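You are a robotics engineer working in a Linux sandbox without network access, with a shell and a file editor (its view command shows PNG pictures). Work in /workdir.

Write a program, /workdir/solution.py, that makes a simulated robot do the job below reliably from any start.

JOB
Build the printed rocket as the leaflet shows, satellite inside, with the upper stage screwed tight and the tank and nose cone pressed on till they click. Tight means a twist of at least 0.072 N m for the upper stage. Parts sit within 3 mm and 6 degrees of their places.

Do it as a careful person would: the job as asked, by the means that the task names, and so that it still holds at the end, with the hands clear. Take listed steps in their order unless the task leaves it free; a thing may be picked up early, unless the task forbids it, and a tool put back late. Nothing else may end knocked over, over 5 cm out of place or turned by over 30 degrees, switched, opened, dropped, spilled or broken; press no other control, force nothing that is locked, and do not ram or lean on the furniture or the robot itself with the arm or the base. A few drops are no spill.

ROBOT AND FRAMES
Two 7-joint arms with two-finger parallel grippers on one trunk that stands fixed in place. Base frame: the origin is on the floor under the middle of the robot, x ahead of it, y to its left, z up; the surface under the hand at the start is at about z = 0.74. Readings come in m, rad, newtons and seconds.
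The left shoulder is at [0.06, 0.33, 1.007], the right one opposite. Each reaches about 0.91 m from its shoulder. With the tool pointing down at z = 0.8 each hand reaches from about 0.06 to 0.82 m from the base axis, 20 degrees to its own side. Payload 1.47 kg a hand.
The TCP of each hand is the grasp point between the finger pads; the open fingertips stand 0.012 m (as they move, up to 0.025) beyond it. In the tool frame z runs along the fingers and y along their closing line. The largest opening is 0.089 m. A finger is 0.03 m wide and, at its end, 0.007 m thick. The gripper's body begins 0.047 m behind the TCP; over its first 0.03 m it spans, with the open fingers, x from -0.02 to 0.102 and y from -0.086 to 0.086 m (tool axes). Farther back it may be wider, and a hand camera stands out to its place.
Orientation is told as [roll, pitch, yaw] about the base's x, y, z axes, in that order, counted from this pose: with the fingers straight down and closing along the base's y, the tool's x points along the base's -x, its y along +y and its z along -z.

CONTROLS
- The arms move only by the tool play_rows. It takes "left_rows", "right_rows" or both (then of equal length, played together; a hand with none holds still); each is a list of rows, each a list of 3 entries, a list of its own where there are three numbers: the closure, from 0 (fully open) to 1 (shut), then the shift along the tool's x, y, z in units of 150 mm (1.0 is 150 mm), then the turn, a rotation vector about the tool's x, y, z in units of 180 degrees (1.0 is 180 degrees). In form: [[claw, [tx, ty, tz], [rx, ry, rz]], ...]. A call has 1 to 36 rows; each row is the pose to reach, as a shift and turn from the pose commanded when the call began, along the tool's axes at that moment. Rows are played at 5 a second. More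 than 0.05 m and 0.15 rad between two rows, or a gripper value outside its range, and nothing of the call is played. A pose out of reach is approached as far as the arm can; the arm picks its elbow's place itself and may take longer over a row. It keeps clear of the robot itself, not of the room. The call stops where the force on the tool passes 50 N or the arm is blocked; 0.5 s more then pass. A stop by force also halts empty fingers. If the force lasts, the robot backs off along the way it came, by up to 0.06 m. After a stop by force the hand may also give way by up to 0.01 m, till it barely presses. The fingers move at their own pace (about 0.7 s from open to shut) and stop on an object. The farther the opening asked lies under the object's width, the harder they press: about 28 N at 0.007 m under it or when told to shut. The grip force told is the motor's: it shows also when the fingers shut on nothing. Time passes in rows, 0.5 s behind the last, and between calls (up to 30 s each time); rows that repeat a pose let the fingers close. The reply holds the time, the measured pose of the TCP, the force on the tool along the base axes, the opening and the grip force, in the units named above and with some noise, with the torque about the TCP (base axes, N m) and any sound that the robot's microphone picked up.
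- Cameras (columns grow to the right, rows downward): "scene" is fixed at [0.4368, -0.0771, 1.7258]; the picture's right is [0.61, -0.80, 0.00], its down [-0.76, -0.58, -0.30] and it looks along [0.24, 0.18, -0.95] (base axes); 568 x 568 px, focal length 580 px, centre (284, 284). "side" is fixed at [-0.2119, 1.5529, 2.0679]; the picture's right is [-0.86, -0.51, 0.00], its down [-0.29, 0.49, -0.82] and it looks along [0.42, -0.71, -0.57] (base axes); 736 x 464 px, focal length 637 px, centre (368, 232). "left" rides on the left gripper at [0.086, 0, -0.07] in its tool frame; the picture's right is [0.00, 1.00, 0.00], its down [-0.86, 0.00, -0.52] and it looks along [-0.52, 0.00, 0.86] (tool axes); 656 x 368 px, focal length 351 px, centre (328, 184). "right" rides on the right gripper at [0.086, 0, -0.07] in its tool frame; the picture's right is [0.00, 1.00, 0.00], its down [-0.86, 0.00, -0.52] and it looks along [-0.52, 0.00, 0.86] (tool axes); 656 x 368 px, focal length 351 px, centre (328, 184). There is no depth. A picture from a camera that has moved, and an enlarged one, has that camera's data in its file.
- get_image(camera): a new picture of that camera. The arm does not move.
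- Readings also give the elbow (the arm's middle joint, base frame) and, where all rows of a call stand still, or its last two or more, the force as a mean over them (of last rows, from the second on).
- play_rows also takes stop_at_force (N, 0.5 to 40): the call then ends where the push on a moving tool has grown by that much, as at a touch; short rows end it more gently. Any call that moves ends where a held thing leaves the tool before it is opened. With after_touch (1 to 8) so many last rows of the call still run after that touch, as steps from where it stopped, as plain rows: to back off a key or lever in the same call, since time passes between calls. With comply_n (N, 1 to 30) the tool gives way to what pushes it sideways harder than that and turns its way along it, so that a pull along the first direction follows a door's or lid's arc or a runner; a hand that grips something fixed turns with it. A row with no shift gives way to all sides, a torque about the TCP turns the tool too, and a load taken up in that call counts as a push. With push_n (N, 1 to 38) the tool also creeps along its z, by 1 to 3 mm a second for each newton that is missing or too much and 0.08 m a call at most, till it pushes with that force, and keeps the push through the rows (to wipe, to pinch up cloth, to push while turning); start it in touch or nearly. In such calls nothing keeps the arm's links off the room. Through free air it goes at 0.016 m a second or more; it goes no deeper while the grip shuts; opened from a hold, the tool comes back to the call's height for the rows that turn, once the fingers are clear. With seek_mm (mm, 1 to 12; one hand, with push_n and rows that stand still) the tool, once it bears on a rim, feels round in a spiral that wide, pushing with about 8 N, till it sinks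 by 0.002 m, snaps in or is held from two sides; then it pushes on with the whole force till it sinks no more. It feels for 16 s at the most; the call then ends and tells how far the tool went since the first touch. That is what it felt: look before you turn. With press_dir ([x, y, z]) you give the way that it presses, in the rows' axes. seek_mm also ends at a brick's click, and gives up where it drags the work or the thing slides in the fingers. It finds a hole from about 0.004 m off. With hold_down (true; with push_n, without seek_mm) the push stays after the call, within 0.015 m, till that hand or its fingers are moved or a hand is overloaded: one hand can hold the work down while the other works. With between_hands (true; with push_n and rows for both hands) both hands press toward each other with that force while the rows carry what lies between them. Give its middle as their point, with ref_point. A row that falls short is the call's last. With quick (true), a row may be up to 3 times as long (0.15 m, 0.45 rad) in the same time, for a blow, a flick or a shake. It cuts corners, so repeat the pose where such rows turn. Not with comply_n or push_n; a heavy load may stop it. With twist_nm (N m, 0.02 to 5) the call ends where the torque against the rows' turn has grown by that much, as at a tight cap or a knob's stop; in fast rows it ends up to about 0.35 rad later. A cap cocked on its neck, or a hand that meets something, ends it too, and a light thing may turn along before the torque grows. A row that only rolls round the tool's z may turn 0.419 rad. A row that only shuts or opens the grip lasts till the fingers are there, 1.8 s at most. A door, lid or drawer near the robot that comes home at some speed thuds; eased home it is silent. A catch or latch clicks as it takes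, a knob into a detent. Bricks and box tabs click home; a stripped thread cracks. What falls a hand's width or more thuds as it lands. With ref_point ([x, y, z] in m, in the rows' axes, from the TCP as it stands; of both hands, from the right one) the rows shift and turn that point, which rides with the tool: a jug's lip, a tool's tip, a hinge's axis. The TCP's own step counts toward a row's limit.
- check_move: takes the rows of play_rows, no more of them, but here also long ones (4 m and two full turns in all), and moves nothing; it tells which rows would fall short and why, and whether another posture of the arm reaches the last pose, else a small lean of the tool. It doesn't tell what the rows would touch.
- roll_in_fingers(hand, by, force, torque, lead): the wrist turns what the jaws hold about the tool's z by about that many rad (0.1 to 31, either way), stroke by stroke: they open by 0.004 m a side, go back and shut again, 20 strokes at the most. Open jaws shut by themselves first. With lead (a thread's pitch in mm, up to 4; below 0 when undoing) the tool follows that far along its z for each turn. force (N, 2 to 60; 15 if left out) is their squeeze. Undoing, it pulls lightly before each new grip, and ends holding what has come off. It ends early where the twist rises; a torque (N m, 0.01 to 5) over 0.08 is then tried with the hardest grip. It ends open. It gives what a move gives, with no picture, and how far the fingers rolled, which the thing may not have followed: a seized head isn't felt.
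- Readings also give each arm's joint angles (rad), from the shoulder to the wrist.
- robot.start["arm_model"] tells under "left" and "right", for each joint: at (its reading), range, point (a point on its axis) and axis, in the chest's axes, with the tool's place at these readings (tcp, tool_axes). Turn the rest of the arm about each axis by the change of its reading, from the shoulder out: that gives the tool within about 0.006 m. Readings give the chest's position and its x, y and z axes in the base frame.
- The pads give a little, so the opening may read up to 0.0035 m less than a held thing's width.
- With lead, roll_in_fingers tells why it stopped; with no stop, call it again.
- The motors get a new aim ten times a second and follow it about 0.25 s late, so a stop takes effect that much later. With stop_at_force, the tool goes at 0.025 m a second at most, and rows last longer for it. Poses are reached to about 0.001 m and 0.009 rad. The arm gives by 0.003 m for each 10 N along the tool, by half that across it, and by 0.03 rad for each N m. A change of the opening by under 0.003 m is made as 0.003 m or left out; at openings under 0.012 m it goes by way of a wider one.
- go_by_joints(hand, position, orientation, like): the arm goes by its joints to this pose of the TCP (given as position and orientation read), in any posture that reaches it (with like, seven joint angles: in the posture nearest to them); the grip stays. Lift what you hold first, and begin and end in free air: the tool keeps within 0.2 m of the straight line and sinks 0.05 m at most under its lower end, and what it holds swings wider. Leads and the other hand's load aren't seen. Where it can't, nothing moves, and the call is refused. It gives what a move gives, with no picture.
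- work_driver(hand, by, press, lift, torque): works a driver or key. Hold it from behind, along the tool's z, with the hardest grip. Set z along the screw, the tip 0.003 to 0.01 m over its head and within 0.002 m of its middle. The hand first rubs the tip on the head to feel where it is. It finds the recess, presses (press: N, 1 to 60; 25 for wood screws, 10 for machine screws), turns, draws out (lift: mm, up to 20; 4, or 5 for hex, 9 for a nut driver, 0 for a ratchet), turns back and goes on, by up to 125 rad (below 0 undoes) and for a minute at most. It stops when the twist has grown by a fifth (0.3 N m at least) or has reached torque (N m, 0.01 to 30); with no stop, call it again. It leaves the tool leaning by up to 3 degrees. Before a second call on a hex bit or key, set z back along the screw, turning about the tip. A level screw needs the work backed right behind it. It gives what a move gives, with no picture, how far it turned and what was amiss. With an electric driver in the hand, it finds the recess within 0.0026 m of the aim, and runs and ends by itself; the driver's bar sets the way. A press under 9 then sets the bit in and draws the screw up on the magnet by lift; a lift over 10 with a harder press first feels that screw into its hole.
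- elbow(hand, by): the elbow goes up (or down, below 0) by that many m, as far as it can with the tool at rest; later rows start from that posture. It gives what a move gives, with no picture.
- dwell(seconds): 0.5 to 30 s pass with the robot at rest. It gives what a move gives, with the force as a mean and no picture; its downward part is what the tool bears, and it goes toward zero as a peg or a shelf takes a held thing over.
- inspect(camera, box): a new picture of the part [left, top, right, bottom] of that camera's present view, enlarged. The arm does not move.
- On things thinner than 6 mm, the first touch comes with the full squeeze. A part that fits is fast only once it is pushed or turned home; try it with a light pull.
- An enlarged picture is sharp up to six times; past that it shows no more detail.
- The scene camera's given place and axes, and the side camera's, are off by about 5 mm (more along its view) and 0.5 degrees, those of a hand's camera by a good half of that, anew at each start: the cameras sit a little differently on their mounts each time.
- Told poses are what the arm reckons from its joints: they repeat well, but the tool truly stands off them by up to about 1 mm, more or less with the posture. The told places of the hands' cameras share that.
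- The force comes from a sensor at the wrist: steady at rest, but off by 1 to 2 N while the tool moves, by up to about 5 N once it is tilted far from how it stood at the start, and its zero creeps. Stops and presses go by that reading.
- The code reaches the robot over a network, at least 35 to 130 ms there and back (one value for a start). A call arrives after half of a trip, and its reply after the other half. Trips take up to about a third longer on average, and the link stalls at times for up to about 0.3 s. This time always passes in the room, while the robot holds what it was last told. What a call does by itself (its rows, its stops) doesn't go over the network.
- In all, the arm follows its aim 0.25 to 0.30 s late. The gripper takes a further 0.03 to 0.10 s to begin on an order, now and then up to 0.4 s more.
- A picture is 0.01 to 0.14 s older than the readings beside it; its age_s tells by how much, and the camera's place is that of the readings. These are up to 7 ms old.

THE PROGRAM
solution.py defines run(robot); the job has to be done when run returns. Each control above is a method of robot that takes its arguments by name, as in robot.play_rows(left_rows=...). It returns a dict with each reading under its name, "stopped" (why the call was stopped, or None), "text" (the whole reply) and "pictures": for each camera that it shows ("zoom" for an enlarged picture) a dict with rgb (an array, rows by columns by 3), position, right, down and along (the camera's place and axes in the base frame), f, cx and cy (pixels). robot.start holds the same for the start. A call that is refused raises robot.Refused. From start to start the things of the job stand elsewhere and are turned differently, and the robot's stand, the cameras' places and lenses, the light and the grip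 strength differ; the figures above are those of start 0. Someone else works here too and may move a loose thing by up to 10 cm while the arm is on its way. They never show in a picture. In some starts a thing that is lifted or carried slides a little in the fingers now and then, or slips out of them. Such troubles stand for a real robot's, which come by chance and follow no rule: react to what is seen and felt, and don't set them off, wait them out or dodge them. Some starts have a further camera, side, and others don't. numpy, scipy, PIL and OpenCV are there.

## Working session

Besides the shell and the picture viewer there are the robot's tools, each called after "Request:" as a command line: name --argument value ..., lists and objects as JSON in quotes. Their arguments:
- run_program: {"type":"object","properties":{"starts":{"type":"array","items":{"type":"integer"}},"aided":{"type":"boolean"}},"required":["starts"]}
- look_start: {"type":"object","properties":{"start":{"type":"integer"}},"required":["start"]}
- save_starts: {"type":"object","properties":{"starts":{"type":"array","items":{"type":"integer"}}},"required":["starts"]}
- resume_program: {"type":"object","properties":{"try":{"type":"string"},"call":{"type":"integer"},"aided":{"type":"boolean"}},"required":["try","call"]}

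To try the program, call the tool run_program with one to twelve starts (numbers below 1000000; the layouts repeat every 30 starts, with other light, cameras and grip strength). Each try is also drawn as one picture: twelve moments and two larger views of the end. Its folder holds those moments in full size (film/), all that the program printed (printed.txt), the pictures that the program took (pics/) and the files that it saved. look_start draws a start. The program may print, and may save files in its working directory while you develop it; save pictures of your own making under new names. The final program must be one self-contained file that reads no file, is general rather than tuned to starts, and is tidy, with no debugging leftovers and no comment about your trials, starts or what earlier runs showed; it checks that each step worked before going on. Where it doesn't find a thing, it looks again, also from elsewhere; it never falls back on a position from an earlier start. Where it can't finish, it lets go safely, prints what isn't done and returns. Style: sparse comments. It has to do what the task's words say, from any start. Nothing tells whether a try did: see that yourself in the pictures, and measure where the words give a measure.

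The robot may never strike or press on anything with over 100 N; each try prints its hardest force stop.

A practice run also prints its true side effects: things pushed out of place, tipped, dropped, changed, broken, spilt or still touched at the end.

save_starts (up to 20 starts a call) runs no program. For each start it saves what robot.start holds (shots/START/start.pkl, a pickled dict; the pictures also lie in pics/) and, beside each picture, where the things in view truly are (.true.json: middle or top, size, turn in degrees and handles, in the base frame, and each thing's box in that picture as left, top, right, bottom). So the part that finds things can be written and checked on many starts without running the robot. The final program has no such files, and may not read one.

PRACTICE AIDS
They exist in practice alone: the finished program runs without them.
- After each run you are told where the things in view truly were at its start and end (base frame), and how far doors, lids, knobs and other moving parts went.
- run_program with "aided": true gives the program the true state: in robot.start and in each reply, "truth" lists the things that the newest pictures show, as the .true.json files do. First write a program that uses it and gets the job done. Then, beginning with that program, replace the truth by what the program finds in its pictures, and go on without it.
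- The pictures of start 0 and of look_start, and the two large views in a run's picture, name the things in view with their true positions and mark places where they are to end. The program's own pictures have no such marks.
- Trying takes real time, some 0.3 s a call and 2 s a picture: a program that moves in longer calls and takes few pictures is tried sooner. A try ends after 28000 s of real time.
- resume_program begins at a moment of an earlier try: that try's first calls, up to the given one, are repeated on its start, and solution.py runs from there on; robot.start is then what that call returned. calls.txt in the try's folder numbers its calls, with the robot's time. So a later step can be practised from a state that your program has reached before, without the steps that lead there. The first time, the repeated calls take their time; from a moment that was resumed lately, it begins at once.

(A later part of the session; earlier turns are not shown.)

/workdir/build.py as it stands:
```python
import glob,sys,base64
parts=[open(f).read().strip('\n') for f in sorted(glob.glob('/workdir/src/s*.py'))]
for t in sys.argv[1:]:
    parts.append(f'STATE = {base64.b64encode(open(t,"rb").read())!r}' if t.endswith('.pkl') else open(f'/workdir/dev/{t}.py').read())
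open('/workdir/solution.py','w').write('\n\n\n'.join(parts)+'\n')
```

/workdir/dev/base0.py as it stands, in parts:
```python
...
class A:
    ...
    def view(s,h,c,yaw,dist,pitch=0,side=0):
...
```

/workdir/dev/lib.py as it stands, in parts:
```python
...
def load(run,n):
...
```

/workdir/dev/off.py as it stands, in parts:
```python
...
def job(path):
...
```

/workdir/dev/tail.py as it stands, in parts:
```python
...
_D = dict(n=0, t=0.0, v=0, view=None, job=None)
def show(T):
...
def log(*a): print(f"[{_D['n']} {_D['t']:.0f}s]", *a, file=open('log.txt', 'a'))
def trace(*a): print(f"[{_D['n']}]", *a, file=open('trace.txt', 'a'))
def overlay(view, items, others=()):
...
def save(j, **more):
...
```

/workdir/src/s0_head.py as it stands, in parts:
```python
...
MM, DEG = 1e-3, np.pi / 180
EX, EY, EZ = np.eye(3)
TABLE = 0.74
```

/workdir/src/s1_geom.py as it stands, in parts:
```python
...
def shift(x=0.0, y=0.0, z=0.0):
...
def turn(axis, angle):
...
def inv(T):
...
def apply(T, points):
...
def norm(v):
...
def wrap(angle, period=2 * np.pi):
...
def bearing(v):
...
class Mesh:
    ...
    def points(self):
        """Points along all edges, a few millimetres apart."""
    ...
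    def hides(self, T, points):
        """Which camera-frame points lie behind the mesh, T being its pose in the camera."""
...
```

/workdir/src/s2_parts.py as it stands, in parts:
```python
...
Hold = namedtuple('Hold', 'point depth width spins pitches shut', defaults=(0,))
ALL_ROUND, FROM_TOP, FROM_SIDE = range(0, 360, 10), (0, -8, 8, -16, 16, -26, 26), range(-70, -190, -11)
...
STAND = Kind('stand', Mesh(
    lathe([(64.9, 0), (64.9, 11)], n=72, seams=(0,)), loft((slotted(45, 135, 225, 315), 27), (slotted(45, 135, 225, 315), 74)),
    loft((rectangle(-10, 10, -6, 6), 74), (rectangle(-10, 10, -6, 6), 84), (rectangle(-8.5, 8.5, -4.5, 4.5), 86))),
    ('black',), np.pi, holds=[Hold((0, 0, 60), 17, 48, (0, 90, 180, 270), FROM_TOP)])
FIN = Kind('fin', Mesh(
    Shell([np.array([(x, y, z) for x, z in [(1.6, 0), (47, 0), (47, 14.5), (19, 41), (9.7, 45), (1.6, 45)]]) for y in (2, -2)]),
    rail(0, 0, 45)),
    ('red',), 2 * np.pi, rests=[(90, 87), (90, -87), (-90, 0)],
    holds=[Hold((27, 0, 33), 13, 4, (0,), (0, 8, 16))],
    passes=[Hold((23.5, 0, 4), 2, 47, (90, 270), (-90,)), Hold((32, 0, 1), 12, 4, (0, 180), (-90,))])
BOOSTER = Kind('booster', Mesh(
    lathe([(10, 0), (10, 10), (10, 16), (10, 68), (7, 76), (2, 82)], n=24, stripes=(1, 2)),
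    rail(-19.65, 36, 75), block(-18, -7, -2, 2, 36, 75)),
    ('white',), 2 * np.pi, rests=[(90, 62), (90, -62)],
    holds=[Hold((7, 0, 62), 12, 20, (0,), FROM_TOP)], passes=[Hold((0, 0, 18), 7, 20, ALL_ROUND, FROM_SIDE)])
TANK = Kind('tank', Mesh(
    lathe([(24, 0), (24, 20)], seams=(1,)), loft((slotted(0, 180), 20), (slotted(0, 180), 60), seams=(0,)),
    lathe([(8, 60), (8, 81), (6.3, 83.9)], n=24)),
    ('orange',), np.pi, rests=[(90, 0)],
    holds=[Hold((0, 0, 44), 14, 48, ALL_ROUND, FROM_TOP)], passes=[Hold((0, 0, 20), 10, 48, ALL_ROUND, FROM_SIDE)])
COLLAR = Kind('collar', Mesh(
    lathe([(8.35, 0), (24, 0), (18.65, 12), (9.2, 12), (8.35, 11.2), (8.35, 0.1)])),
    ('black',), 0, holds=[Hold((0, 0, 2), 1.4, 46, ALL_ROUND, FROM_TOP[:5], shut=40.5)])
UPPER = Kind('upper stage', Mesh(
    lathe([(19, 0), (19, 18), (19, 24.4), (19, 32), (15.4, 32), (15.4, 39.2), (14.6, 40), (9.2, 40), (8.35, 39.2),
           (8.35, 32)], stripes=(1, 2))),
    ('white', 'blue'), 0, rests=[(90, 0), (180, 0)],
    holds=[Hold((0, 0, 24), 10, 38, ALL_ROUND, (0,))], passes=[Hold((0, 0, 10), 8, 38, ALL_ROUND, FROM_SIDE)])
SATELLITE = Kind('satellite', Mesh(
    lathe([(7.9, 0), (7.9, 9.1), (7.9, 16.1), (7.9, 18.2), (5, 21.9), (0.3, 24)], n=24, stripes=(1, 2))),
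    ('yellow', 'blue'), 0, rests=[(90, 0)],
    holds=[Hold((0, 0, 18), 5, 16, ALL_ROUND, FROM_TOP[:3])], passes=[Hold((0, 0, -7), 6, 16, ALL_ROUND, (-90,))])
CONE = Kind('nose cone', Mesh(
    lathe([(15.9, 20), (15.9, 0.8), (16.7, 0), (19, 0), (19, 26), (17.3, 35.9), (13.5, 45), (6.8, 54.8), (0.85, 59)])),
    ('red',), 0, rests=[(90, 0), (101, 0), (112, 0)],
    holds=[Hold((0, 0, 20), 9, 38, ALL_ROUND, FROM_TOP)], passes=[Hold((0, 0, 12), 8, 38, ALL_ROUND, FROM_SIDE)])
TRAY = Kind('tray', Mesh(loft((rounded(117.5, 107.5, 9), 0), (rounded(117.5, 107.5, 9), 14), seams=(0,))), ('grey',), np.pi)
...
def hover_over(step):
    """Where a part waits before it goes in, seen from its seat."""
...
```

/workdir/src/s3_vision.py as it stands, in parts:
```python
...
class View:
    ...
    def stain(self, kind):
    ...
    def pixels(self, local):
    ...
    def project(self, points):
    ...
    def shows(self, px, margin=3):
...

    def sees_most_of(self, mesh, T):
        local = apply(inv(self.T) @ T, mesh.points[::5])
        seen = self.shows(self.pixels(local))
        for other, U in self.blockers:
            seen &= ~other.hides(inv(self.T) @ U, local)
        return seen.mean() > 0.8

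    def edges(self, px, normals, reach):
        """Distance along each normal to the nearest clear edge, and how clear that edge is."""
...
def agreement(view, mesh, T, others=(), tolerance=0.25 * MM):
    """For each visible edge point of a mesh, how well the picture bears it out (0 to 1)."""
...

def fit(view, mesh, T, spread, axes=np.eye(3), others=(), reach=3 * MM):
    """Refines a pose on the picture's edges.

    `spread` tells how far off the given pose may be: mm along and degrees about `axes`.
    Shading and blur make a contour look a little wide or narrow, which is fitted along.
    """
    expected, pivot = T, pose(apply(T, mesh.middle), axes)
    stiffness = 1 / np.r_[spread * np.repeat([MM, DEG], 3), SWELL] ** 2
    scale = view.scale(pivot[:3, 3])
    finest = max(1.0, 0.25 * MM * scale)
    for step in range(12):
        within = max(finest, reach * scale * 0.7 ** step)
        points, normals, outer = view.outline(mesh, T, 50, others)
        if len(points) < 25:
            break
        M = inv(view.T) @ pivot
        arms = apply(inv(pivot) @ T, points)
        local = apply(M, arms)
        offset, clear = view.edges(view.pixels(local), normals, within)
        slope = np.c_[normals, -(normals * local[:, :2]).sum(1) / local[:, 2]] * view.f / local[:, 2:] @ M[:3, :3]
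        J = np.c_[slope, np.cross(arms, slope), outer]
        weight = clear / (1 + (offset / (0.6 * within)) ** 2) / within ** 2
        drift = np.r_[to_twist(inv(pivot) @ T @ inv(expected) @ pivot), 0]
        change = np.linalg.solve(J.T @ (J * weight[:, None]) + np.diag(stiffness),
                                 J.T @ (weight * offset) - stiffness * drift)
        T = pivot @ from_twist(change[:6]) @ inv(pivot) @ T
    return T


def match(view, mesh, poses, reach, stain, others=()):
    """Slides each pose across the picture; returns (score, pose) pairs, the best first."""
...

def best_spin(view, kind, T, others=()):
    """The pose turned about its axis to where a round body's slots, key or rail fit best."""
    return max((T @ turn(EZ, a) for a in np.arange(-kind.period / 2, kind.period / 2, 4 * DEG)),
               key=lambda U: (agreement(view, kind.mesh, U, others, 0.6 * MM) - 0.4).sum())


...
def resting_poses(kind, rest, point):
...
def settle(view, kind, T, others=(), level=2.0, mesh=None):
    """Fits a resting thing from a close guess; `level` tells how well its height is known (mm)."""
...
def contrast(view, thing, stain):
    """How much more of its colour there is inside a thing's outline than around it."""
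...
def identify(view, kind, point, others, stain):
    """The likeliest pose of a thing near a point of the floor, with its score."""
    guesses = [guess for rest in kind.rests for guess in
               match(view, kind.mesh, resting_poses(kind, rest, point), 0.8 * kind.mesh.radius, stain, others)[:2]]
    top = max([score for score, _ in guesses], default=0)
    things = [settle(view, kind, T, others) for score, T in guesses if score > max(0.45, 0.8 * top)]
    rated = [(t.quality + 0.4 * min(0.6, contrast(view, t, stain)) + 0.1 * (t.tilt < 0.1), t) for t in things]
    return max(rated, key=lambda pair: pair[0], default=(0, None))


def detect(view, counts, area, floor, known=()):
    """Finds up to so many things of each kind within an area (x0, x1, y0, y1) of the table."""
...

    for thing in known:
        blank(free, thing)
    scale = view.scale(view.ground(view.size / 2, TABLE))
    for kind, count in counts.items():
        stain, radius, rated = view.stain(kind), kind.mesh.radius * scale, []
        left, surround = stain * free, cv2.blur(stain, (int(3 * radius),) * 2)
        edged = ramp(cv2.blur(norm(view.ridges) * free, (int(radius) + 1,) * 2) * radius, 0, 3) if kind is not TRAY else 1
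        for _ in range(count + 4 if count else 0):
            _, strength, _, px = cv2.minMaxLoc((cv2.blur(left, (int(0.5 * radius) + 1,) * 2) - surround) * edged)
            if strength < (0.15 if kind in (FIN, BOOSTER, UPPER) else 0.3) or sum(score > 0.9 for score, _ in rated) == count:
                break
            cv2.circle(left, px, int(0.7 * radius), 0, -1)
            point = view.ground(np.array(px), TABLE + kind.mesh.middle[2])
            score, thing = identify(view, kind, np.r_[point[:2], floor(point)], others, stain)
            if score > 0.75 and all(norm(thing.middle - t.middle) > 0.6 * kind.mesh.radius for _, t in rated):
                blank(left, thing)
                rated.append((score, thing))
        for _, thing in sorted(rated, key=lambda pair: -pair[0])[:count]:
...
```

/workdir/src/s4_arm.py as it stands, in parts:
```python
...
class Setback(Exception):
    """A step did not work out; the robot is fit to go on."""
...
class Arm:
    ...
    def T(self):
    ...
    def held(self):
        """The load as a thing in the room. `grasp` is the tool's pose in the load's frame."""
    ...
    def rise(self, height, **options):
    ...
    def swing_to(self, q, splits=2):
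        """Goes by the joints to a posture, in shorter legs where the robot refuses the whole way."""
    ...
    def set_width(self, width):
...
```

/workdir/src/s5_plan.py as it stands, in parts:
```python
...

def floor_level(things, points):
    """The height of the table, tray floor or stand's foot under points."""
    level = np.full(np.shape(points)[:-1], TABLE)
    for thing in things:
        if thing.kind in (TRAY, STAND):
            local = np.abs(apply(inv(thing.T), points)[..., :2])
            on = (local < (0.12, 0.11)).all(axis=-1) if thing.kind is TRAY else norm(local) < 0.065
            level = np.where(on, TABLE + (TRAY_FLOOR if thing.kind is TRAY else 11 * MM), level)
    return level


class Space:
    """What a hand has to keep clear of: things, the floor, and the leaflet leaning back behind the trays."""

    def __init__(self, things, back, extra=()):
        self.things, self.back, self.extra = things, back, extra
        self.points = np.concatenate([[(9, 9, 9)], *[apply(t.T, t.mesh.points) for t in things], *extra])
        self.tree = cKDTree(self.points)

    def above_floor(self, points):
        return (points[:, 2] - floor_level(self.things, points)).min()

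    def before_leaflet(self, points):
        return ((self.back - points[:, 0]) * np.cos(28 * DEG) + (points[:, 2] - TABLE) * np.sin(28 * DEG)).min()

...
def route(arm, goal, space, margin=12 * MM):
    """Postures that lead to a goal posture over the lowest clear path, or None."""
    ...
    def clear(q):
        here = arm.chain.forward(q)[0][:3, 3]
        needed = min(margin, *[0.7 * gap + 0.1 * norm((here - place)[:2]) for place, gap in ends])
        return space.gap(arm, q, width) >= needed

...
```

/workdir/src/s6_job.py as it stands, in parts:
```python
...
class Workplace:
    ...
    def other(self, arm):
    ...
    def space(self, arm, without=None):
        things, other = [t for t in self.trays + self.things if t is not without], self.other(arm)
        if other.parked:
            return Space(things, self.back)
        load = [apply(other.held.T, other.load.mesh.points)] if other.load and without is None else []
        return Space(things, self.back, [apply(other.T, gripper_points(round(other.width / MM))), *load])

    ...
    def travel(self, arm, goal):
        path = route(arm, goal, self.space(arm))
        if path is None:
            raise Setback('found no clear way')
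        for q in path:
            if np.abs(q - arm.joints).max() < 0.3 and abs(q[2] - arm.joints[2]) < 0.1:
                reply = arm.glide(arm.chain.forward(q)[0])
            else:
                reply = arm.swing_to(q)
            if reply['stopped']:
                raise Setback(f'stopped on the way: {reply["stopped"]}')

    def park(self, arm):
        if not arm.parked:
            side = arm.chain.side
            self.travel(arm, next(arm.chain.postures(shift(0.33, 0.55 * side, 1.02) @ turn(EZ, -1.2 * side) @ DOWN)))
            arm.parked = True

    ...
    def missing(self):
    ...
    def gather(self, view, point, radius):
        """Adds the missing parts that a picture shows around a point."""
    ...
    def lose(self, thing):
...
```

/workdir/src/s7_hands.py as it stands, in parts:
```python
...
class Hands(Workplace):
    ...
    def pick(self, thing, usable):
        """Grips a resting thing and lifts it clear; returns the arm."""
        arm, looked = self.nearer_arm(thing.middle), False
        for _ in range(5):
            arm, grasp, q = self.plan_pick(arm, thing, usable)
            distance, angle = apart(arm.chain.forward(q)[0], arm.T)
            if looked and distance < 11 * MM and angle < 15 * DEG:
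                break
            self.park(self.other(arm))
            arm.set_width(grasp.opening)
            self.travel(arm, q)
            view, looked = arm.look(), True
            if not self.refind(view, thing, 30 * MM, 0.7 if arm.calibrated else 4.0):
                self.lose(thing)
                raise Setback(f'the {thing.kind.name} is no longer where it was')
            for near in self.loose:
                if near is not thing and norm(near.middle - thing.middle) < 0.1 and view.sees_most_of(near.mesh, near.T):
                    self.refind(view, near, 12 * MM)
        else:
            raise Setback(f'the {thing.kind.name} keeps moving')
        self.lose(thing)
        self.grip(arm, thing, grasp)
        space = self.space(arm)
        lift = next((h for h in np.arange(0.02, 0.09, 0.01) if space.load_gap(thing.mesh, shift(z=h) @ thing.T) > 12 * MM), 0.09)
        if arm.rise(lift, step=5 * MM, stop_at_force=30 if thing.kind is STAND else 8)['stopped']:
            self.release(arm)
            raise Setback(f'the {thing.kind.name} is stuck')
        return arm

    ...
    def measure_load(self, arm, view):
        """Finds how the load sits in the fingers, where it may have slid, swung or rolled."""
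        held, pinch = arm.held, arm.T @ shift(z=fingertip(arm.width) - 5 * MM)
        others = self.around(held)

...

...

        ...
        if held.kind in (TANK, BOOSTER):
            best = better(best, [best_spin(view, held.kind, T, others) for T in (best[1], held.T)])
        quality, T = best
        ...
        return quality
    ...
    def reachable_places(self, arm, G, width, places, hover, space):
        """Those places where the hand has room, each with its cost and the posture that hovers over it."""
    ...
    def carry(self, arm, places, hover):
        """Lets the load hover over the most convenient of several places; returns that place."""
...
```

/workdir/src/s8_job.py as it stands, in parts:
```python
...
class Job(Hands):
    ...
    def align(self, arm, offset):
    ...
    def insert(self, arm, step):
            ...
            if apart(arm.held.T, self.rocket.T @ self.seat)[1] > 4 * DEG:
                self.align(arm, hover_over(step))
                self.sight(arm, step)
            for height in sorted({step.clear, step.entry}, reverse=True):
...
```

View /workdir/v/a.png

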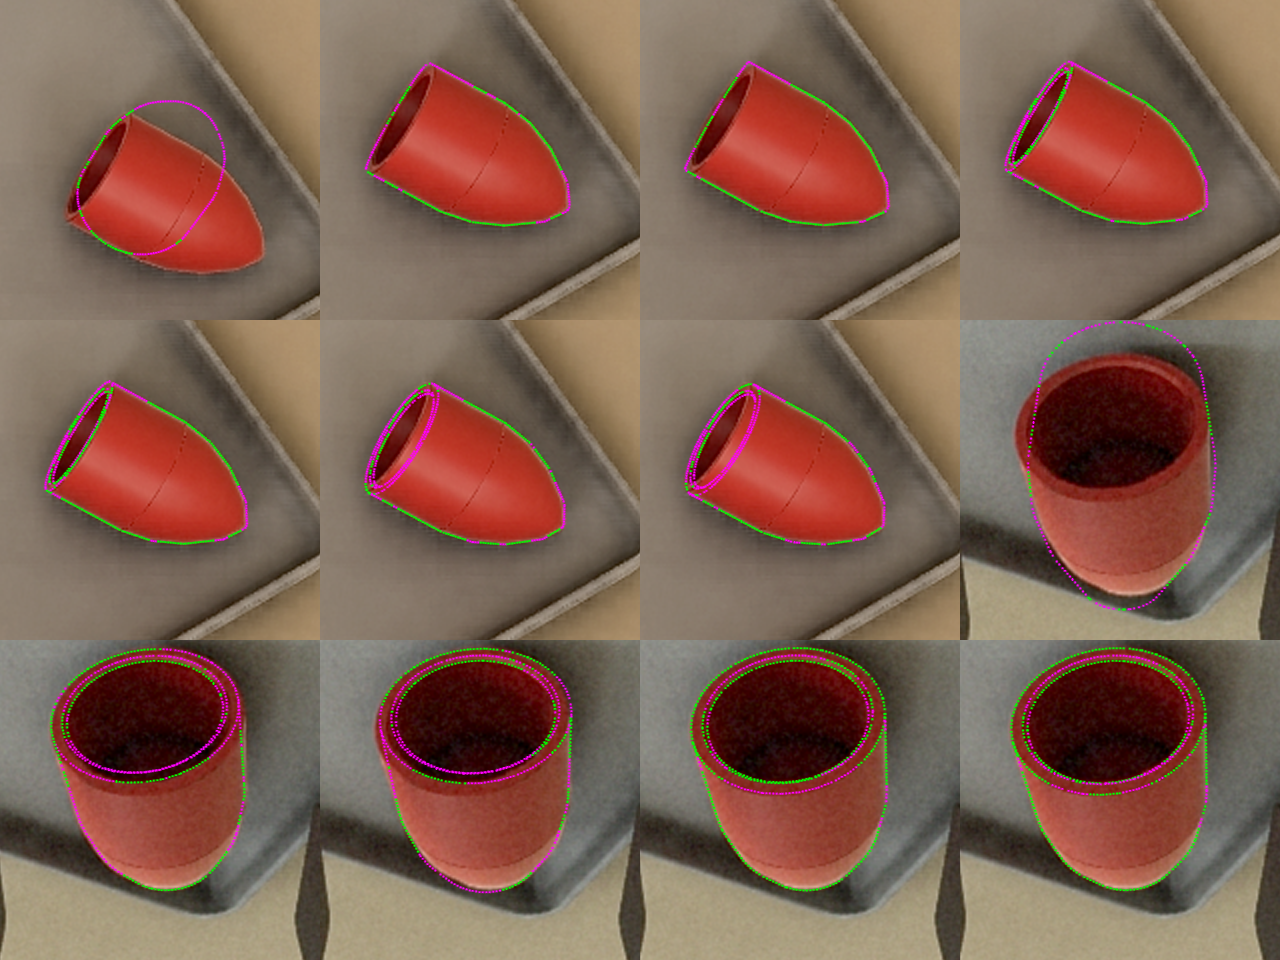

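```bash
cd /workdir && rm -rf src_bak3 && cp -r src src_bak3 && python3 - <<'E'
def sub(p,a,b):
    s=open(p).read(); assert s.count(a)==1,(p,a,s.count(a)); open(p,'w').write(s.replace(a,b))
sub('src/s2_parts.py',"holds=[Hold((27, 0, 33), 13, 4, (0,), (0, 8, 16))],","holds=[Hold((28.5, 0, 32), 10, 4, (0,), (0, 8, 16))],")
sub('src/s2_parts.py',"""    ('black',), 0, holds=[Hold((0, 0, 2), 1.4, 46, ALL_ROUND, FROM_TOP[:5], shut=40.5)])""",
"""    ('black',), 0, rests=[(180, 0)],
    holds=[Hold((0, 0, 2), 1.4, 46, ALL_ROUND, FROM_TOP[:5], shut=40.5)], passes=[Hold((0, 0, 0), 6, 47, ALL_ROUND, (-180,))])""")
sub('src/s3_vision.py','''def fit(view''','''def evidence(view, mesh, T, others=(), tolerance=0.25 * MM):
    """A measure for rival poses, which unlike the mean agreement does not favour one that shows few edges."""
    return (agreement(view, mesh, T, others, tolerance) - 0.3).sum()


def fit(view''')
sub('src/s3_vision.py','''def best_spin(view, kind, T, others=()):
    """The pose turned about its axis to where a round body's slots, key or rail fit best."""
    return max((T @ turn(EZ, a) for a in np.arange(-kind.period / 2, kind.period / 2, 4 * DEG)),
               key=lambda U: (agreement(view, kind.mesh, U, others, 0.6 * MM) - 0.4).sum())''',
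'''def best_spin(view, kind, T, others=()):
    """The pose turned about its axis to where a round body's slots, key or rail fit best."""
    span = 32 if kind is BOOSTER else 88
    return max((T @ turn(EZ, a * DEG) for a in range(-span, span + 1, 4)),
               key=lambda U: evidence(view, kind.mesh, U, others, 0.6 * MM))''')
sub('src/s3_vision.py','''    rated = [(t.quality + 0.4 * min(0.6, contrast(view, t, stain)) + 0.1 * (t.tilt < 0.1), t) for t in things]
    return max(rated, key=lambda pair: pair[0], default=(0, None))''',
'''    rated = [(t.quality + 0.4 * min(0.6, contrast(view, t, stain)) + 0.1 * (t.tilt < 0.1), t) for t in things]
    rivals = [pair for pair in rated if pair[0] > max(score for score, _ in rated) - 0.15]
    return max(rivals, key=lambda pair: evidence(view, kind.mesh, pair[1].T, others), default=(0, None))''')
sub('src/s5_plan.py','''    """What a hand has to keep clear of: things, the floor, and the leaflet leaning back behind the trays."""''',
'''    """What a hand has to keep clear of: things, the floor, the leaflet leaning back behind the trays, the sides."""''')
sub('src/s5_plan.py','''    def before_leaflet(self, points):
        return ((self.back - points[:, 0]) * np.cos(28 * DEG) + (points[:, 2] - TABLE) * np.sin(28 * DEG)).min()''',
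'''    def inside(self, points):
        leaflet = (self.back - points[:, 0]) * np.cos(28 * DEG) + (points[:, 2] - TABLE) * np.sin(28 * DEG)
        return min(leaflet.min(), SIDES - np.abs(points[:, 1]).max())''')
s=open('src/s5_plan.py').read().replace('before_leaflet','inside'); open('src/s5_plan.py','w').write(s)
sub('src/s5_plan.py','''def floor_level(''','''SIDES = 0.61


def floor_level(''')
sub('src/s5_plan.py',"0.7 * gap + 0.1 * norm","gap - 0.3 * abs(gap) + 0.1 * norm")
sub('src/s6_job.py','''        if other.parked:
            return Space(things, self.back)
''','')
sub('src/s6_job.py','''        path = route(arm, goal, self.space(arm))
        if path is None:
''','''        path = route(arm, goal, self.space(arm))
        if path is None and arm.T[2, 3] < 1.0:
            arm.rise(0.1, stop_at_force=9)
            path = route(arm, goal, self.space(arm))
        if path is None:
''')
sub('src/s6_job.py',"shift(0.33, 0.55 * side, 1.02)","shift(0.33, 0.45 * side, 1.03)")
sub('src/s7_hands.py','''                self.lose(thing)
                raise Setback(f'the {thing.kind.name} is no longer where it was')''','''                self.lose(thing)
                self.gather(view, thing.middle, 0.12)
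                raise Setback(f'the {thing.kind.name} is no longer where it was')''')
sub('src/s7_hands.py',"[best_spin(view, held.kind, T, others) for T in (best[1], held.T)]","[best_spin(view, held.kind, T, others) for T in (best[1], held.T)]")
sub('src/s8_job.py',"                self.align(arm, hover_over(step))\n","                self.carry(arm, [self.rocket.T @ self.seat], hover_over(step))\n")
E
cd dev; cat > t_det.py <<'E'
# re-run detection on the saved scene zooms of runs and compare with the truth of the layout
from off import *
import json,re
NAMES={'rocket fin':FIN,'rocket booster':BOOSTER,'rocket collar':COLLAR,'model satellite':SATELLITE,'fuel tank':TANK,'upper stage':UPPER,'nose cone':CONE}
def truth(s):
    out={}
    for f in glob.glob(f'../shots/{s%30}/pics/*.true.json'):
        for t in json.load(open(f))['things']:
            if t['name'] in NAMES: out[t['name'],tuple(t['centre'])]=t
    return list(out.values())
for d in sorted(sum([glob.glob(f'../runs/{p}') for p in sys.argv[1:]],[])):
    run=d.split('/')[-1]; tr=truth(int(run.split('start')[1])); j=job(sorted(glob.glob(d+'/s*.pkl'))[0])
    ns=[int(n) for n in re.findall(r'\[(\d+) \d+s\] detect',open(d+'/log.txt').read())]
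    ns=[n for n in ns[2:] if n<ns[0]+3]; j.loose=[]; j.back=.85; j.rocket=None; out=[]
    for n in ns:
        v=load(run,n); j.rocket=next((t for t in v.things if t.kind is STAND),None); j.trays=[t for t in v.things if t.kind is TRAY]
        p=min((t.middle for t in j.trays),key=lambda p:norm(v.project(p)-v.size/2)); j.gather(v,p,.14)
    for x in j.loose:
        t=min((t for t in tr if NAMES[t['name']] is x.kind),key=lambda t:norm(x.middle-t['centre']))
        e=norm(x.middle-t['centre'])*1e3
        if e>25 or abs(x.tilt/DEG-t['tilt'])>6 or (x.kind is BOOSTER and abs(wrap(bearing(x.T[:3,0])-t['yaw']*DEG))>8*DEG): out.append(f"{x.kind.name} e{e:.0f} tilt {x.tilt/DEG:.0f}/{t['tilt']} yaw {bearing(x.T[:3,0])/DEG:.0f}")
    print(run,len(j.loose),{k.name:v for k,v in j.missing().items()},out,flush=True)
E
(timeout 570 python3 t_det.py '027_*' > /tmp/d1.txt 2>&1 & timeout 570 python3 t_det.py '026_*' > /tmp/d2.txt 2>&1; wait); cat /tmp/d1.txt /tmp/d2.txt
```

```text
027_start13 11 {} []
027_start14 11 {} []
027_start15 11 {} []
027_start16 11 {} []
027_start18 11 {} ['fin e13 tilt 90/0 yaw 173']
027_start19 10 {'collar': 1} []
027_start20 11 {} []
027_start22 11 {} ['fin e12 tilt 88/0 yaw 142']
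027_start24 11 {} []
027_start27 11 {} []
027_start28 11 {} []
027_start29 11 {} []
026_start10 11 {} ['nose cone e6 tilt 98/112 yaw -115', 'fin e4 tilt 88/0 yaw 137']
026_start11 11 {} []
026_start4 11 {} []
026_start5 11 {} []
026_start6 11 {} []
026_start7 11 {} []
026_start8 11 {} []
026_start9 11 {} []
```

```bash
cd /workdir/dev; cat > t_det2.py <<'E'
from off import *
import lib,re
def identify(view, kind, point, others, stain):
    guesses = [guess for rest in kind.rests for guess in
               match(view, kind.mesh, resting_poses(kind, rest, point), 0.8 * kind.mesh.radius, stain, others)[:2]]
    top = max([score for score, _ in guesses], default=0)
    things = [(score,settle(view, kind, T, others)) for score, T in guesses if score > max(0.45, 0.8 * top)]
    if kind.name[:3] in KK: print(kind.name, point, *[f'\n    m{s:.2f} q{t.quality:.2f} c{contrast(view,t,stain):.2f} e{evidence(view,kind.mesh,t.T,others):.0f} tilt{t.tilt/DEG:.0f} {t.middle*1e3}' for s,t in things])
    return _id(view,kind,point,others,stain)
_id=lib.identify; lib.identify=identify
for run,KK in (('027_start18','fin'),('026_start10','fin nos'),('027_start19','col')):
    d='../runs/'+run; j=job(sorted(glob.glob(d+'/s*.pkl'))[0]); print(run)
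    ns=[int(n) for n in re.findall(r'\[(\d+) \d+s\] detect',open(d+'/log.txt').read())]
    ns=[n for n in ns[2:] if n<ns[0]+3]; j.loose=[]; j.back=.85; j.rocket=None; out=[]
    for n in ns:
        v=load(run,n); j.rocket=next((t for t in v.things if t.kind is STAND),None); j.trays=[t for t in v.things if t.kind is TRAY]
        p=min((t.middle for t in j.trays),key=lambda p:norm(v.project(p)-v.size/2)); j.gather(v,p,.14)
E
python3 t_det2.py; head -12 ../runs/027_start19/log.txt | cut -c1-150
```

```text
027_start18
fin [0.643 0.252 0.744] 
    m1.01 q0.72 c0.78 e126 tilt1 [642.971 238.957 766.454] 
    m0.84 q0.72 c0.79 e128 tilt1 [642.982 238.951 766.426] 
    m0.88 q0.63 c0.81 e110 tilt89 [643.194 238.856 767.953] 
    m0.81 q0.39 c0.76 e29 tilt88 [644.219 239.532 767.577]
fin [0.643 0.343 0.744] 
    m1.01 q0.70 c0.78 e128 tilt0 [643.186 329.885 766.438] 
    m0.83 q0.59 c0.78 e93 tilt0 [643.418 329.958 766.445] 
    m0.85 q0.56 c0.81 e91 tilt90 [643.48  330.059 767.872] 
    m0.83 q0.45 c0.64 e51 tilt90 [646.05  330.645 767.772]
fin [0.558 0.251 0.744] 
    m0.96 q0.73 c0.76 e124 tilt1 [558.092 238.709 766.302] 
    m0.86 q0.70 c0.80 e130 tilt90 [558.426 238.852 767.919]
fin [0.559 0.343 0.744] 
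    m0.99 q0.71 c0.77 e128 tilt0 [558.387 329.823 766.055] 
    m0.81 q0.63 c0.81 e112 tilt93 [558.619 330.576 768.277]
026_start10
nose cone [ 0.559 -0.221  0.744] 
    m1.22 q0.75 c0.95 e99 tilt94 [ 566.489 -218.855  762.494] 
    m1.14 q0.58 c0.96 e63 tilt94 [ 565.816 -218.314  762.648] 
    m1.25 q0.69 c0.94 e139 tilt98 [ 565.256 -219.012  762.646] 
    m1.20 q0.60 c0.95 e124 tilt110 [ 567.232 -218.199  762.575] 
    m1.05 q0.60 c0.95 e123 tilt110 [ 567.177 -218.173  762.743]
fin [0.661 0.227 0.744] 
    m0.94 q0.76 c0.80 e134 tilt0 [660.324 218.116 765.142] 
    m0.85 q0.76 c0.80 e134 tilt0 [660.33  218.121 765.137] 
    m0.88 q0.41 c0.77 e36 tilt87 [661.142 218.693 768.159] 
    m0.83 q0.60 c0.84 e97 tilt88 [660.305 218.255 767.729]
fin [0.66  0.319 0.744] 
    m0.98 q0.74 c0.80 e134 tilt0 [659.342 308.044 766.226] 
    m0.85 q0.74 c0.80 e134 tilt0 [659.357 308.069 766.237] 
    m0.83 q0.60 c0.85 e100 tilt89 [659.659 308.267 767.785] 
    m0.81 q0.44 c0.75 e46 tilt89 [660.647 308.932 767.981]
fin [0.576 0.225 0.744] 
    m0.95 q0.77 c0.79 e130 tilt0 [576.036 217.591 765.974] 
    m0.83 q0.76 c0.79 e128 tilt0 [576.094 217.639 766.018] 
    m0.87 q0.73 c0.82 e135 tilt88 [576.36  217.624 767.749] 
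    m0.81 q0.43 c0.76 e41 tilt88 [577.479 217.842 767.598]
fin [0.576 0.322 0.744] 
    m1.00 q0.73 c0.78 e127 tilt0 [575.415 307.666 766.041] 
    m0.87 q0.67 c0.82 e123 tilt90 [575.655 308.098 768.03 ]
027_start19
collar [ 0.501 -0.207  0.744]
collar [ 0.71  -0.053  0.744]
collar [ 0.499 -0.012  0.744]
collar [ 0.725 -0.071  0.744]
collar [ 0.499 -0.182  0.744]
collar [0.562 0.381 0.744]
collar [0.565 0.278 0.744]
collar [0.647 0.384 0.744]
collar [0.646 0.274 0.744]
collar [0.499 0.435 0.744]
[3 10s] detect 1.1s tra0.72 tra0.53
[3 10s] detect 0.3s sta0.80
[4 10s] detect 2.6s tan0.82 nos0.87 sat0.67 upp0.58
[5 10s] detect 5.3s fin0.76 fin0.74 fin0.69 fin0.69 boo0.72 boo0.75
[6 10s] detect 0.1s
[7 10s] detect 0.1s
[8 10s] detect 0.1s
[9 10s] detect 0.2s
[10 10s] detect 0.1s
[11 10s] detect 0.2s
[12 10s] detect 0.2s
[13 10s] detect 0.4s col0.72
```

```bash
cd /workdir/dev; cat > t_st.py <<'E'
from off import *
W=Image.new('RGB',(568*3,568*2))
for i,(run,n) in enumerate((('027_start19',4),('027_start19',175),('027_start13',4))):
    v=load(run,n); W.paste(Image.fromarray(np.clip(v.rgb,0,255).astype('uint8')),(568*i,0)); W.paste(Image.fromarray((v.stain(COLLAR)*255).astype('uint8')).convert('RGB'),(568*i,568))
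W.resize((1278,852)).save('../v/a.png')
E
rm -f ../v/a.png; python3 t_st.py
```

```text
(no output)
```

View /workdir/v/a.png

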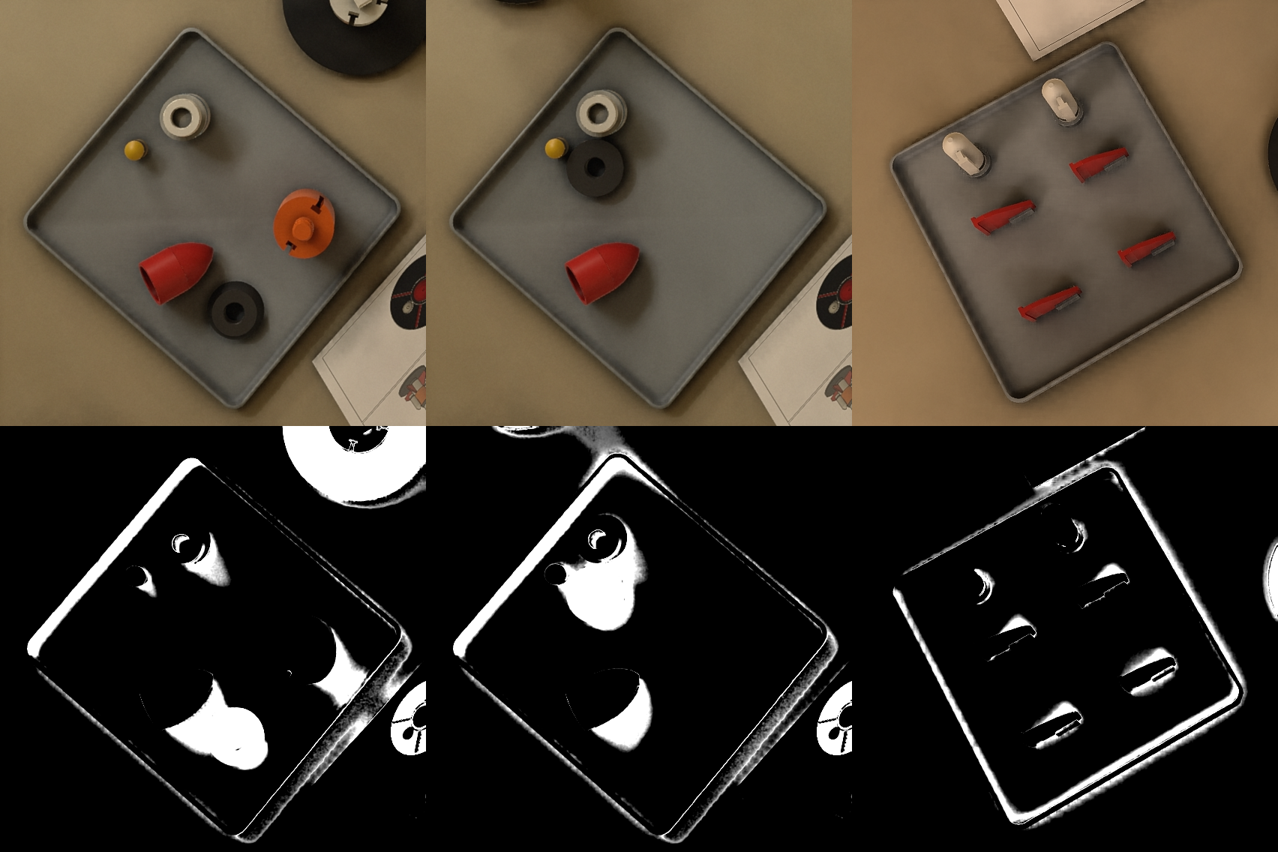

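```bash
cd /workdir/dev; cat > t_st2.py <<'E'
from off import *
import re
for d in sorted(glob.glob('../runs/02[467]_*')):
    run=d.split('/')[-1]; out=[]
    tr=open(d+'/trace.txt').read()
    ns=[int(n) for n in re.findall(r'\[(\d+)\] refind collar 0',tr)][-1:]
    n0=[int(n) for n in re.findall(r'\[(\d+) \d+s\] detect.*col',open(d+'/log.txt').read())][:1]
    for n in n0+ns:
        v=load(run,n); t=detect(v,{COLLAR:1},(.5,.8,-.5,.1),lambda p:.744) if n in n0 else [x for x in v.things if x.kind is COLLAR]
        if not t: out.append('none'); continue
        t=t[0]; a=np.arange(0,6.28,.2); px=v.project(apply(t.T,np.c_[.014*np.cos(a),.014*np.sin(a),0*a+.012])).astype(int); px=px[v.shows(px)]
        L=np.log(cv2.GaussianBlur(v.rgb,(0,0),.7)); c=np.median(L[px[:,1],px[:,0]],axis=0); m=np.median(L,axis=(0,1))
        out.append(f"{np.round(c-m,2)} warm {c[0]-c[2]:.2f} p5 {np.percentile(L[...,1],5)-m[1]:.2f}")
    print(run,*out,sep=' | ',flush=True)
E
python3 t_st2.py
```

```text
Traceback (most recent call last):
  File "/workdir/dev/t_st2.py", line 7, in <module>
    n0=[int(n) for n in re.findall(r'\[(\d+) \d+s\] detect.*col',open(d+'/log.txt').read())][:1]
                                                                 ~~~~^^^^^^^^^^^^^^
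FileNotFoundError: [Errno 2] No such file or directory: '../runs/024_start2/log.txt'
```

```bash
cd /workdir/dev; sed -i "s/02\[467\]/02[67]/" t_st2.py; python3 t_st2.py
```

```text
026_start10 | [-0.94 -0.91 -0.9 ] warm 0.25 p5 -1.27 | [-0.8  -0.81 -0.73] warm 0.27 p5 -1.74
026_start11 | [-0.88 -0.85 -0.85] warm 0.21 p5 -1.30 | [-0.74 -0.75 -0.77] warm 0.29 p5 -1.94
026_start4 | [-1.   -0.95 -0.92] warm 0.16 p5 -1.09 | [-0.81 -0.79 -0.67] warm 0.29 p5 -1.83
026_start5 | [-0.89 -0.86 -0.84] warm 0.33 p5 -1.08 | [-0.58 -0.55 -0.42] warm 0.17 p5 -1.77
026_start6 | [-0.93 -0.88 -0.85] warm 0.25 p5 -1.24 | [-0.84 -0.79 -0.7 ] warm 0.23 p5 -2.06
026_start7 | [-1.   -0.98 -0.93] warm 0.38 p5 -1.11 | [-0.94 -0.88 -0.74] warm 0.28 p5 -1.87
026_start8 | [-1.06 -0.97 -0.93] warm 0.24 p5 -0.96 | [-0.89 -0.89 -0.8 ] warm 0.16 p5 -2.08
026_start9 | [-0.94 -0.94 -0.92] warm 0.27 p5 -1.38 | [-0.93 -0.88 -0.78] warm 0.27 p5 -1.85
027_start13 | [-0.92 -0.94 -0.96] warm 0.52 p5 -1.31 | [-0.88 -0.89 -0.84] warm 0.22 p5 -1.51
027_start14 | [-0.94 -0.93 -0.93] warm 0.46 p5 -1.21 | [-1.   -0.98 -0.89] warm 0.43 p5 -1.84
027_start15 | [-0.84 -0.82 -0.8 ] warm 0.25 p5 -1.21 | [-0.74 -0.72 -0.68] warm 0.28 p5 -1.67
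027_start16 | [-0.83 -0.87 -0.86] warm 0.32 p5 -1.30 | [-0.86 -0.86 -0.76] warm 0.18 p5 -2.00
027_start18 | [-0.92 -0.9  -0.87] warm 0.34 p5 -0.90 | [-0.71 -0.71 -0.59] warm 0.31 p5 -1.82
027_start19 | none | [-0.86 -0.87 -0.91] warm 0.30 p5 -1.57
027_start20 | [-0.93 -0.93 -0.92] warm 0.26 p5 -1.22 | [-0.83 -0.82 -0.8 ] warm 0.24 p5 -1.71
027_start22 | [-0.97 -0.95 -0.9 ] warm 0.09 p5 -1.37 | [-0.8  -0.82 -0.8 ] warm 0.18 p5 -2.02
027_start24 | [-0.93 -0.9  -0.9 ] warm 0.33 p5 -0.84
027_start27 | [-0.81 -0.82 -0.82] warm 0.29 p5 -1.03 | [-0.67 -0.66 -0.58] warm 0.24 p5 -1.93
027_start28 | [-0.88 -0.89 -0.87] warm 0.39 p5 -1.23 | [-0.83 -0.85 -0.81] warm 0.37 p5 -1.77
027_start29 | [-0.85 -0.83 -0.83] warm 0.31 p5 -1.00 | [-0.69 -0.66 -0.49] warm 0.21 p5 -1.79
```

```bash
cd /workdir && python3 - <<'E'
def sub(p,a,b):
    s=open(p).read(); assert s.count(a)==1,(p,a,s.count(a)); open(p,'w').write(s.replace(a,b))
sub('src/s3_vision.py',"key=lambda pair: evidence(view, kind.mesh, pair[1].T, others), default=(0, None))",
 "default=(0, None),\n               key=lambda pair: evidence(view, kind.mesh, pair[1].T, others) * (1.25 if pair[1].tilt < 0.1 else 1))")
sub('src/s3_vision.py',"for _ in range(count + 4 if count else 0):","for _ in range(30 if kind is COLLAR else count + 4):")
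sub('src/s3_vision.py',"if strength < (0.15 if kind in (FIN, BOOSTER, UPPER) else 0.3) or","if strength < {COLLAR: 0.05, FIN: 0.15, BOOSTER: 0.15, UPPER: 0.15}.get(kind, 0.3) or")
E
cd dev; cat > t_col.py <<'E'
from off import *
import re,time
run='027_start19'; d='../runs/'+run; j=job(d+'/s172.pkl') if os.path.exists(d+'/s172.pkl') else job(sorted(glob.glob(d+'/s*.pkl'))[-1])
ims=[]
for n in [4,175,179,188,190,193,195,197,199,201,203,205,207,209,211,213,215,217,219,221,222,501]:
    if not os.path.exists(f'{d}/v{n:03d}.pkl'): continue
    v=load(run,n); known=[t for t in v.things if t.kind not in (TRAY,STAND,COLLAR)]+[j.rocket]*(n>100); t0=time.time()
    r=detect(v,{COLLAR:1},(.25,.75,-.55,.55),j.floor,known)
    print(n,v.shows(v.project(np.array([.572,-.108,.75]))),[(f'{t.quality:.2f}',t.middle*1e3,round(t.tilt/DEG)) for t in r],f'{time.time()-t0:.1f}s')
    if r: ims.append(overlay(v,[(t.mesh,t.T) for t in r]))
W=Image.new('RGB',(656*3,400*2))
for i,im in enumerate(ims[-6:]): W.paste(im,(i%3*656,i//3*400))
W.resize((1312,533)).save('../v/a.png')
E
rm -f ../v/a.png; python3 t_col.py
```

```text
4 True [('0.72', array([ 678.443, -154.611,  748.801]), 0)] 0.7s
175 True [('0.78', array([ 571.962, -106.911,  749.891]), 180)] 1.6s
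179 True [('0.80', array([ 571.894, -106.861,  749.904]), 180)] 1.0s
188 True [('0.82', array([ 572.251, -108.188,  750.017]), 180)] 2.2s
190 True [('0.88', array([ 571.467, -108.456,  749.951]), 180)] 0.4s
193 False [('0.88', array([581.836, 227.346, 750.074]), 180)] 0.8s
195 False [] 1.8s
197 True [('0.81', array([ 571.365, -106.954,  750.669]), 180)] 0.3s
199 False [] 2.5s
201 False [('0.87', array([387.892,  -2.787, 757.166]), 180)] 3.0s
203 False [] 1.5s
211 True [('0.85', array([ 571.75 , -109.961,  749.742]), 180)] 1.0s
213 True [('0.86', array([ 513.455, -218.972,  746.261]), 180)] 2.0s
215 False [('0.87', array([634.656,  11.236, 746.28 ]), 180)] 1.7s
217 False [] 1.9s
222 True [] 2.1s
501 False [('0.86', array([388.146,  -2.817, 757.206]), 180)] 3.2s
```

View /workdir/v/a.png

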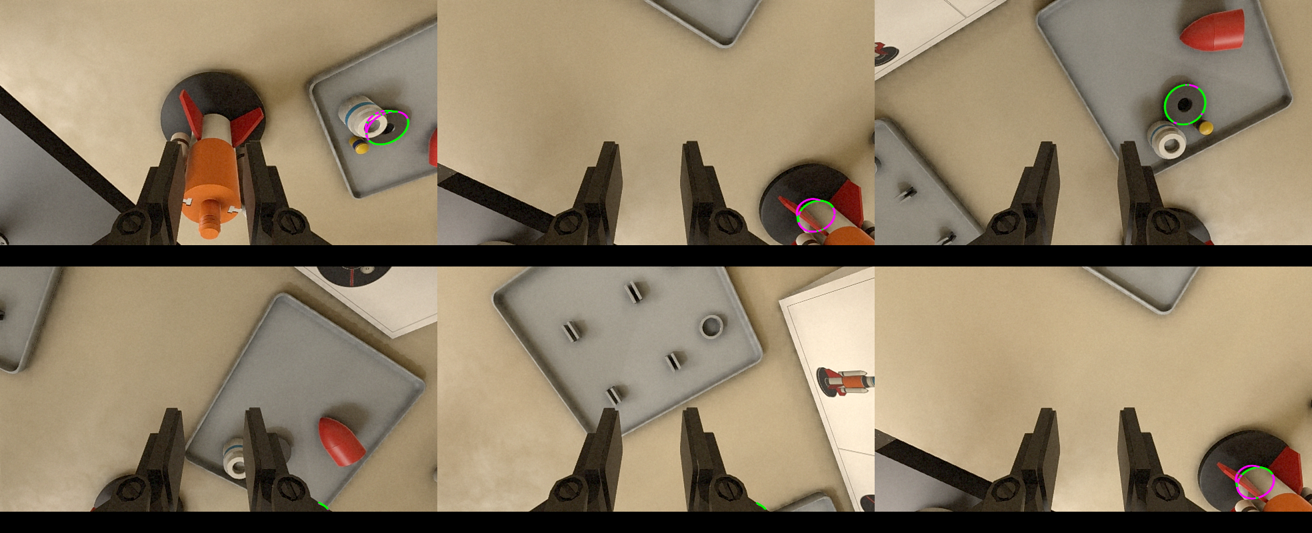

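```bash
cd /workdir && python3 - <<'E'
def sub(p,a,b):
    s=open(p).read(); assert s.count(a)==1,(p,a,s.count(a)); open(p,'w').write(s.replace(a,b))
sub('src/s3_vision.py','''    def sees_most_of(self, mesh, T):
        local = apply(inv(self.T) @ T, mesh.points[::5])
        seen = self.shows(self.pixels(local))
        for other, U in self.blockers:
            seen &= ~other.hides(inv(self.T) @ U, local)
        return seen.mean() > 0.8
''','''    def share_seen(self, thing, others=()):
        local = apply(inv(self.T) @ thing.T, thing.mesh.points[::5])
        seen = self.shows(self.pixels(local))
        for other, U in [*self.blockers, *others]:
            seen &= ~other.hides(inv(self.T) @ U, local)
        return seen.mean()
''')
sub('src/s3_vision.py',"    rated = [(t.quality + 0.4 * min(0.6, contrast(view, t, stain)) + 0.1 * (t.tilt < 0.1), t) for t in things]\n",
"    rated = [(t.quality + 0.4 * min(0.6, contrast(view, t, stain)) + 0.1 * (t.tilt < 0.1), t)\n             for t in things if view.share_seen(t, others) > 0.45]\n")
sub('src/s7_hands.py',"view.sees_most_of(near.mesh, near.T)","view.share_seen(near) > 0.8")
sub('src/s2_parts.py',"(8.35, 11.2), (8.35, 0.1)])),","(8.35, 11.2), (8.35, 0.1)], stripes=(0,))),")
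E
cd dev; python3 t_col.py; (timeout 500 python3 t_det.py '027_*' > /tmp/d1.txt 2>&1 & timeout 500 python3 t_det.py '026_*' > /tmp/d2.txt 2>&1; wait); cat /tmp/d1.txt /tmp/d2.txt
```

```text
4 True [('0.72', array([ 678.443, -154.611,  748.801]), 0)] 0.7s
175 True [('0.72', array([ 571.915, -106.822,  750.178]), 180)] 1.5s
179 True [('0.72', array([ 571.92 , -106.77 ,  750.224]), 180)] 2.7s
188 True [('0.85', array([ 572.295, -108.072,  750.15 ]), 180)] 1.9s
190 True [('0.90', array([ 571.397, -108.353,  749.62 ]), 180)] 0.4s
193 False [] 1.4s
195 False [] 1.6s
197 True [('0.81', array([ 571.556, -107.869,  749.565]), 180)] 0.3s
199 False [] 1.8s
201 False [] 1.4s
203 False [] 1.5s
211 True [('0.86', array([ 572.116, -109.731,  750.555]), 180)] 1.0s
213 True [] 1.7s
215 False [] 1.1s
217 False [] 1.7s
222 True [] 1.7s
501 False [] 1.6s
027_start13 11 {} []
027_start14 11 {} []
027_start15 11 {} []
027_start16 11 {} []
027_start18 11 {} []
027_start19 11 {} []
027_start20 11 {} []
027_start22 11 {} []
027_start24 11 {} []
027_start27 11 {} []
027_start28 11 {} []
027_start29 11 {} []
026_start10 11 {} ['nose cone e6 tilt 98/112 yaw -115']
026_start11 11 {} []
026_start4 11 {} []
026_start5 11 {} []
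026_start6 11 {} []
026_start7 11 {} []
026_start8 11 {} []
026_start9 11 {} []
```

```bash
cd /workdir/dev; (timeout 550 python3 t_ml.py boo '027_*' > /tmp/d1.txt 2>&1 & timeout 550 python3 t_ml.py boo '026_*' > /tmp/d2.txt 2>&1; wait); cat /tmp/d1.txt /tmp/d2.txt | sed 's/  */ /g; s/_start/_/' | awk '{print}' | grep -vE '\[ ?-?[01]\.[0-9]* -?[01]\.[0-9]* -?[012]\.[0-9]* ?\] [0-9.]*s$'; cat /tmp/d1.txt /tmp/d2.txt | wc -l
```

```text
027_13 175 boo 0.76 0.76 [ 0.4 0.8 -1.3] [-0. -0.3 12.2] 3.4s
027_28 148 boo 0.61 0.61 [ 1.3 -1.9 0.4] [ -2.2 0.5 -13.7] 2.8s
026_10 189 boo 0.74 0.74 [ 0.8 -0.7 -0.5] [ 0.4 -0.2 -12.8] 1.1s
026_4 146 boo 0.52 0.77 [0.7 1.2 0.2] [-0.3 -0.1 11.3] 2.9s
026_4 151 boo 0.47 0.76 [-0.5 1.2 0.2] [ 0.1 0.4 12.9] 3.2s
026_4 156 boo 0.51 0.77 [-0.2 0.8 -0.5] [ 0.2 0.3 13.3] 3.2s
026_4 164 boo 0.53 0.82 [ 0.4 1.4 -0.7] [ 0.1 0.4 13.4] 1.1s
026_4 166 boo 0.58 0.80 [-0.2 1.8 0.2] [ 0.4 0.1 22.7] 1.1s
026_4 171 boo 0.59 0.80 [-0.5 2.1 0.6] [ 0.3 0.3 23.3] 1.1s
026_4 176 boo 0.59 0.79 [-0.6 1.6 0.6] [ 0.5 0.4 22.9] 1.2s
026_9 142 boo 0.46 0.66 [ 1.6 -1.5 -2.8] [ -1.4 -0.9 -10.1] 3.7s
026_9 147 boo 0.67 0.69 [ 0.6 -1. -2.4] [ -1.6 -1.3 -10.4] 1.1s
67
```

```bash
cd /workdir && cat > dev/xd.py <<'E'
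# stress: lets go of some parts on the way to the rocket
_carry = Job.carry
def carry(self, arm, places, hover):
    if 'rng' not in _D:
        _D['rng'] = np.random.default_rng(int(abs(arm.robot.start['left_position'][0]) * 1e4) + SEED)
        _D['drop'] = list(_D['rng'].choice(DROPS, NDROP, replace=False))
        log('will drop', _D['drop'])
    if arm.load.name in _D['drop'] and norm(arm.T[:2, 3] - self.rocket.T[:2, 3]) > 0.1:
        _D['drop'].remove(arm.load.name)
        self.park(self.other(arm))
        options = list(self.reachable_places(arm, arm.grasp, arm.grip_width, places, hover, self.space(arm)))
        _, place, q = min(options, key=lambda option: option[0])
        path = [arm.joints] + route(arm, q, self.space(arm))
        k = int(np.argmax([norm(b - a) for a, b in zip(path, path[1:])]))
        for p in path[1:k + 1]: arm.swing_to(p)
        f = _D['rng'].uniform(0.1, 0.7)
        arm.swing_to(path[k] * (1 - f) + path[k + 1] * f)
        log('DROP', arm.load.name, show(arm.held.T))
        arm.set_width(arm.width + 0.012)
        arm.load = None
        raise Setback('dropped on purpose')
    return _carry(self, arm, places, hover)
Job.carry = carry
SEED, NDROP, DROPS = 0, 3, ['tank', 'booster', 'collar', 'upper stage', 'satellite', 'nose cone']
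E
python3 build.py tail xd
```

```text
(no output)
```

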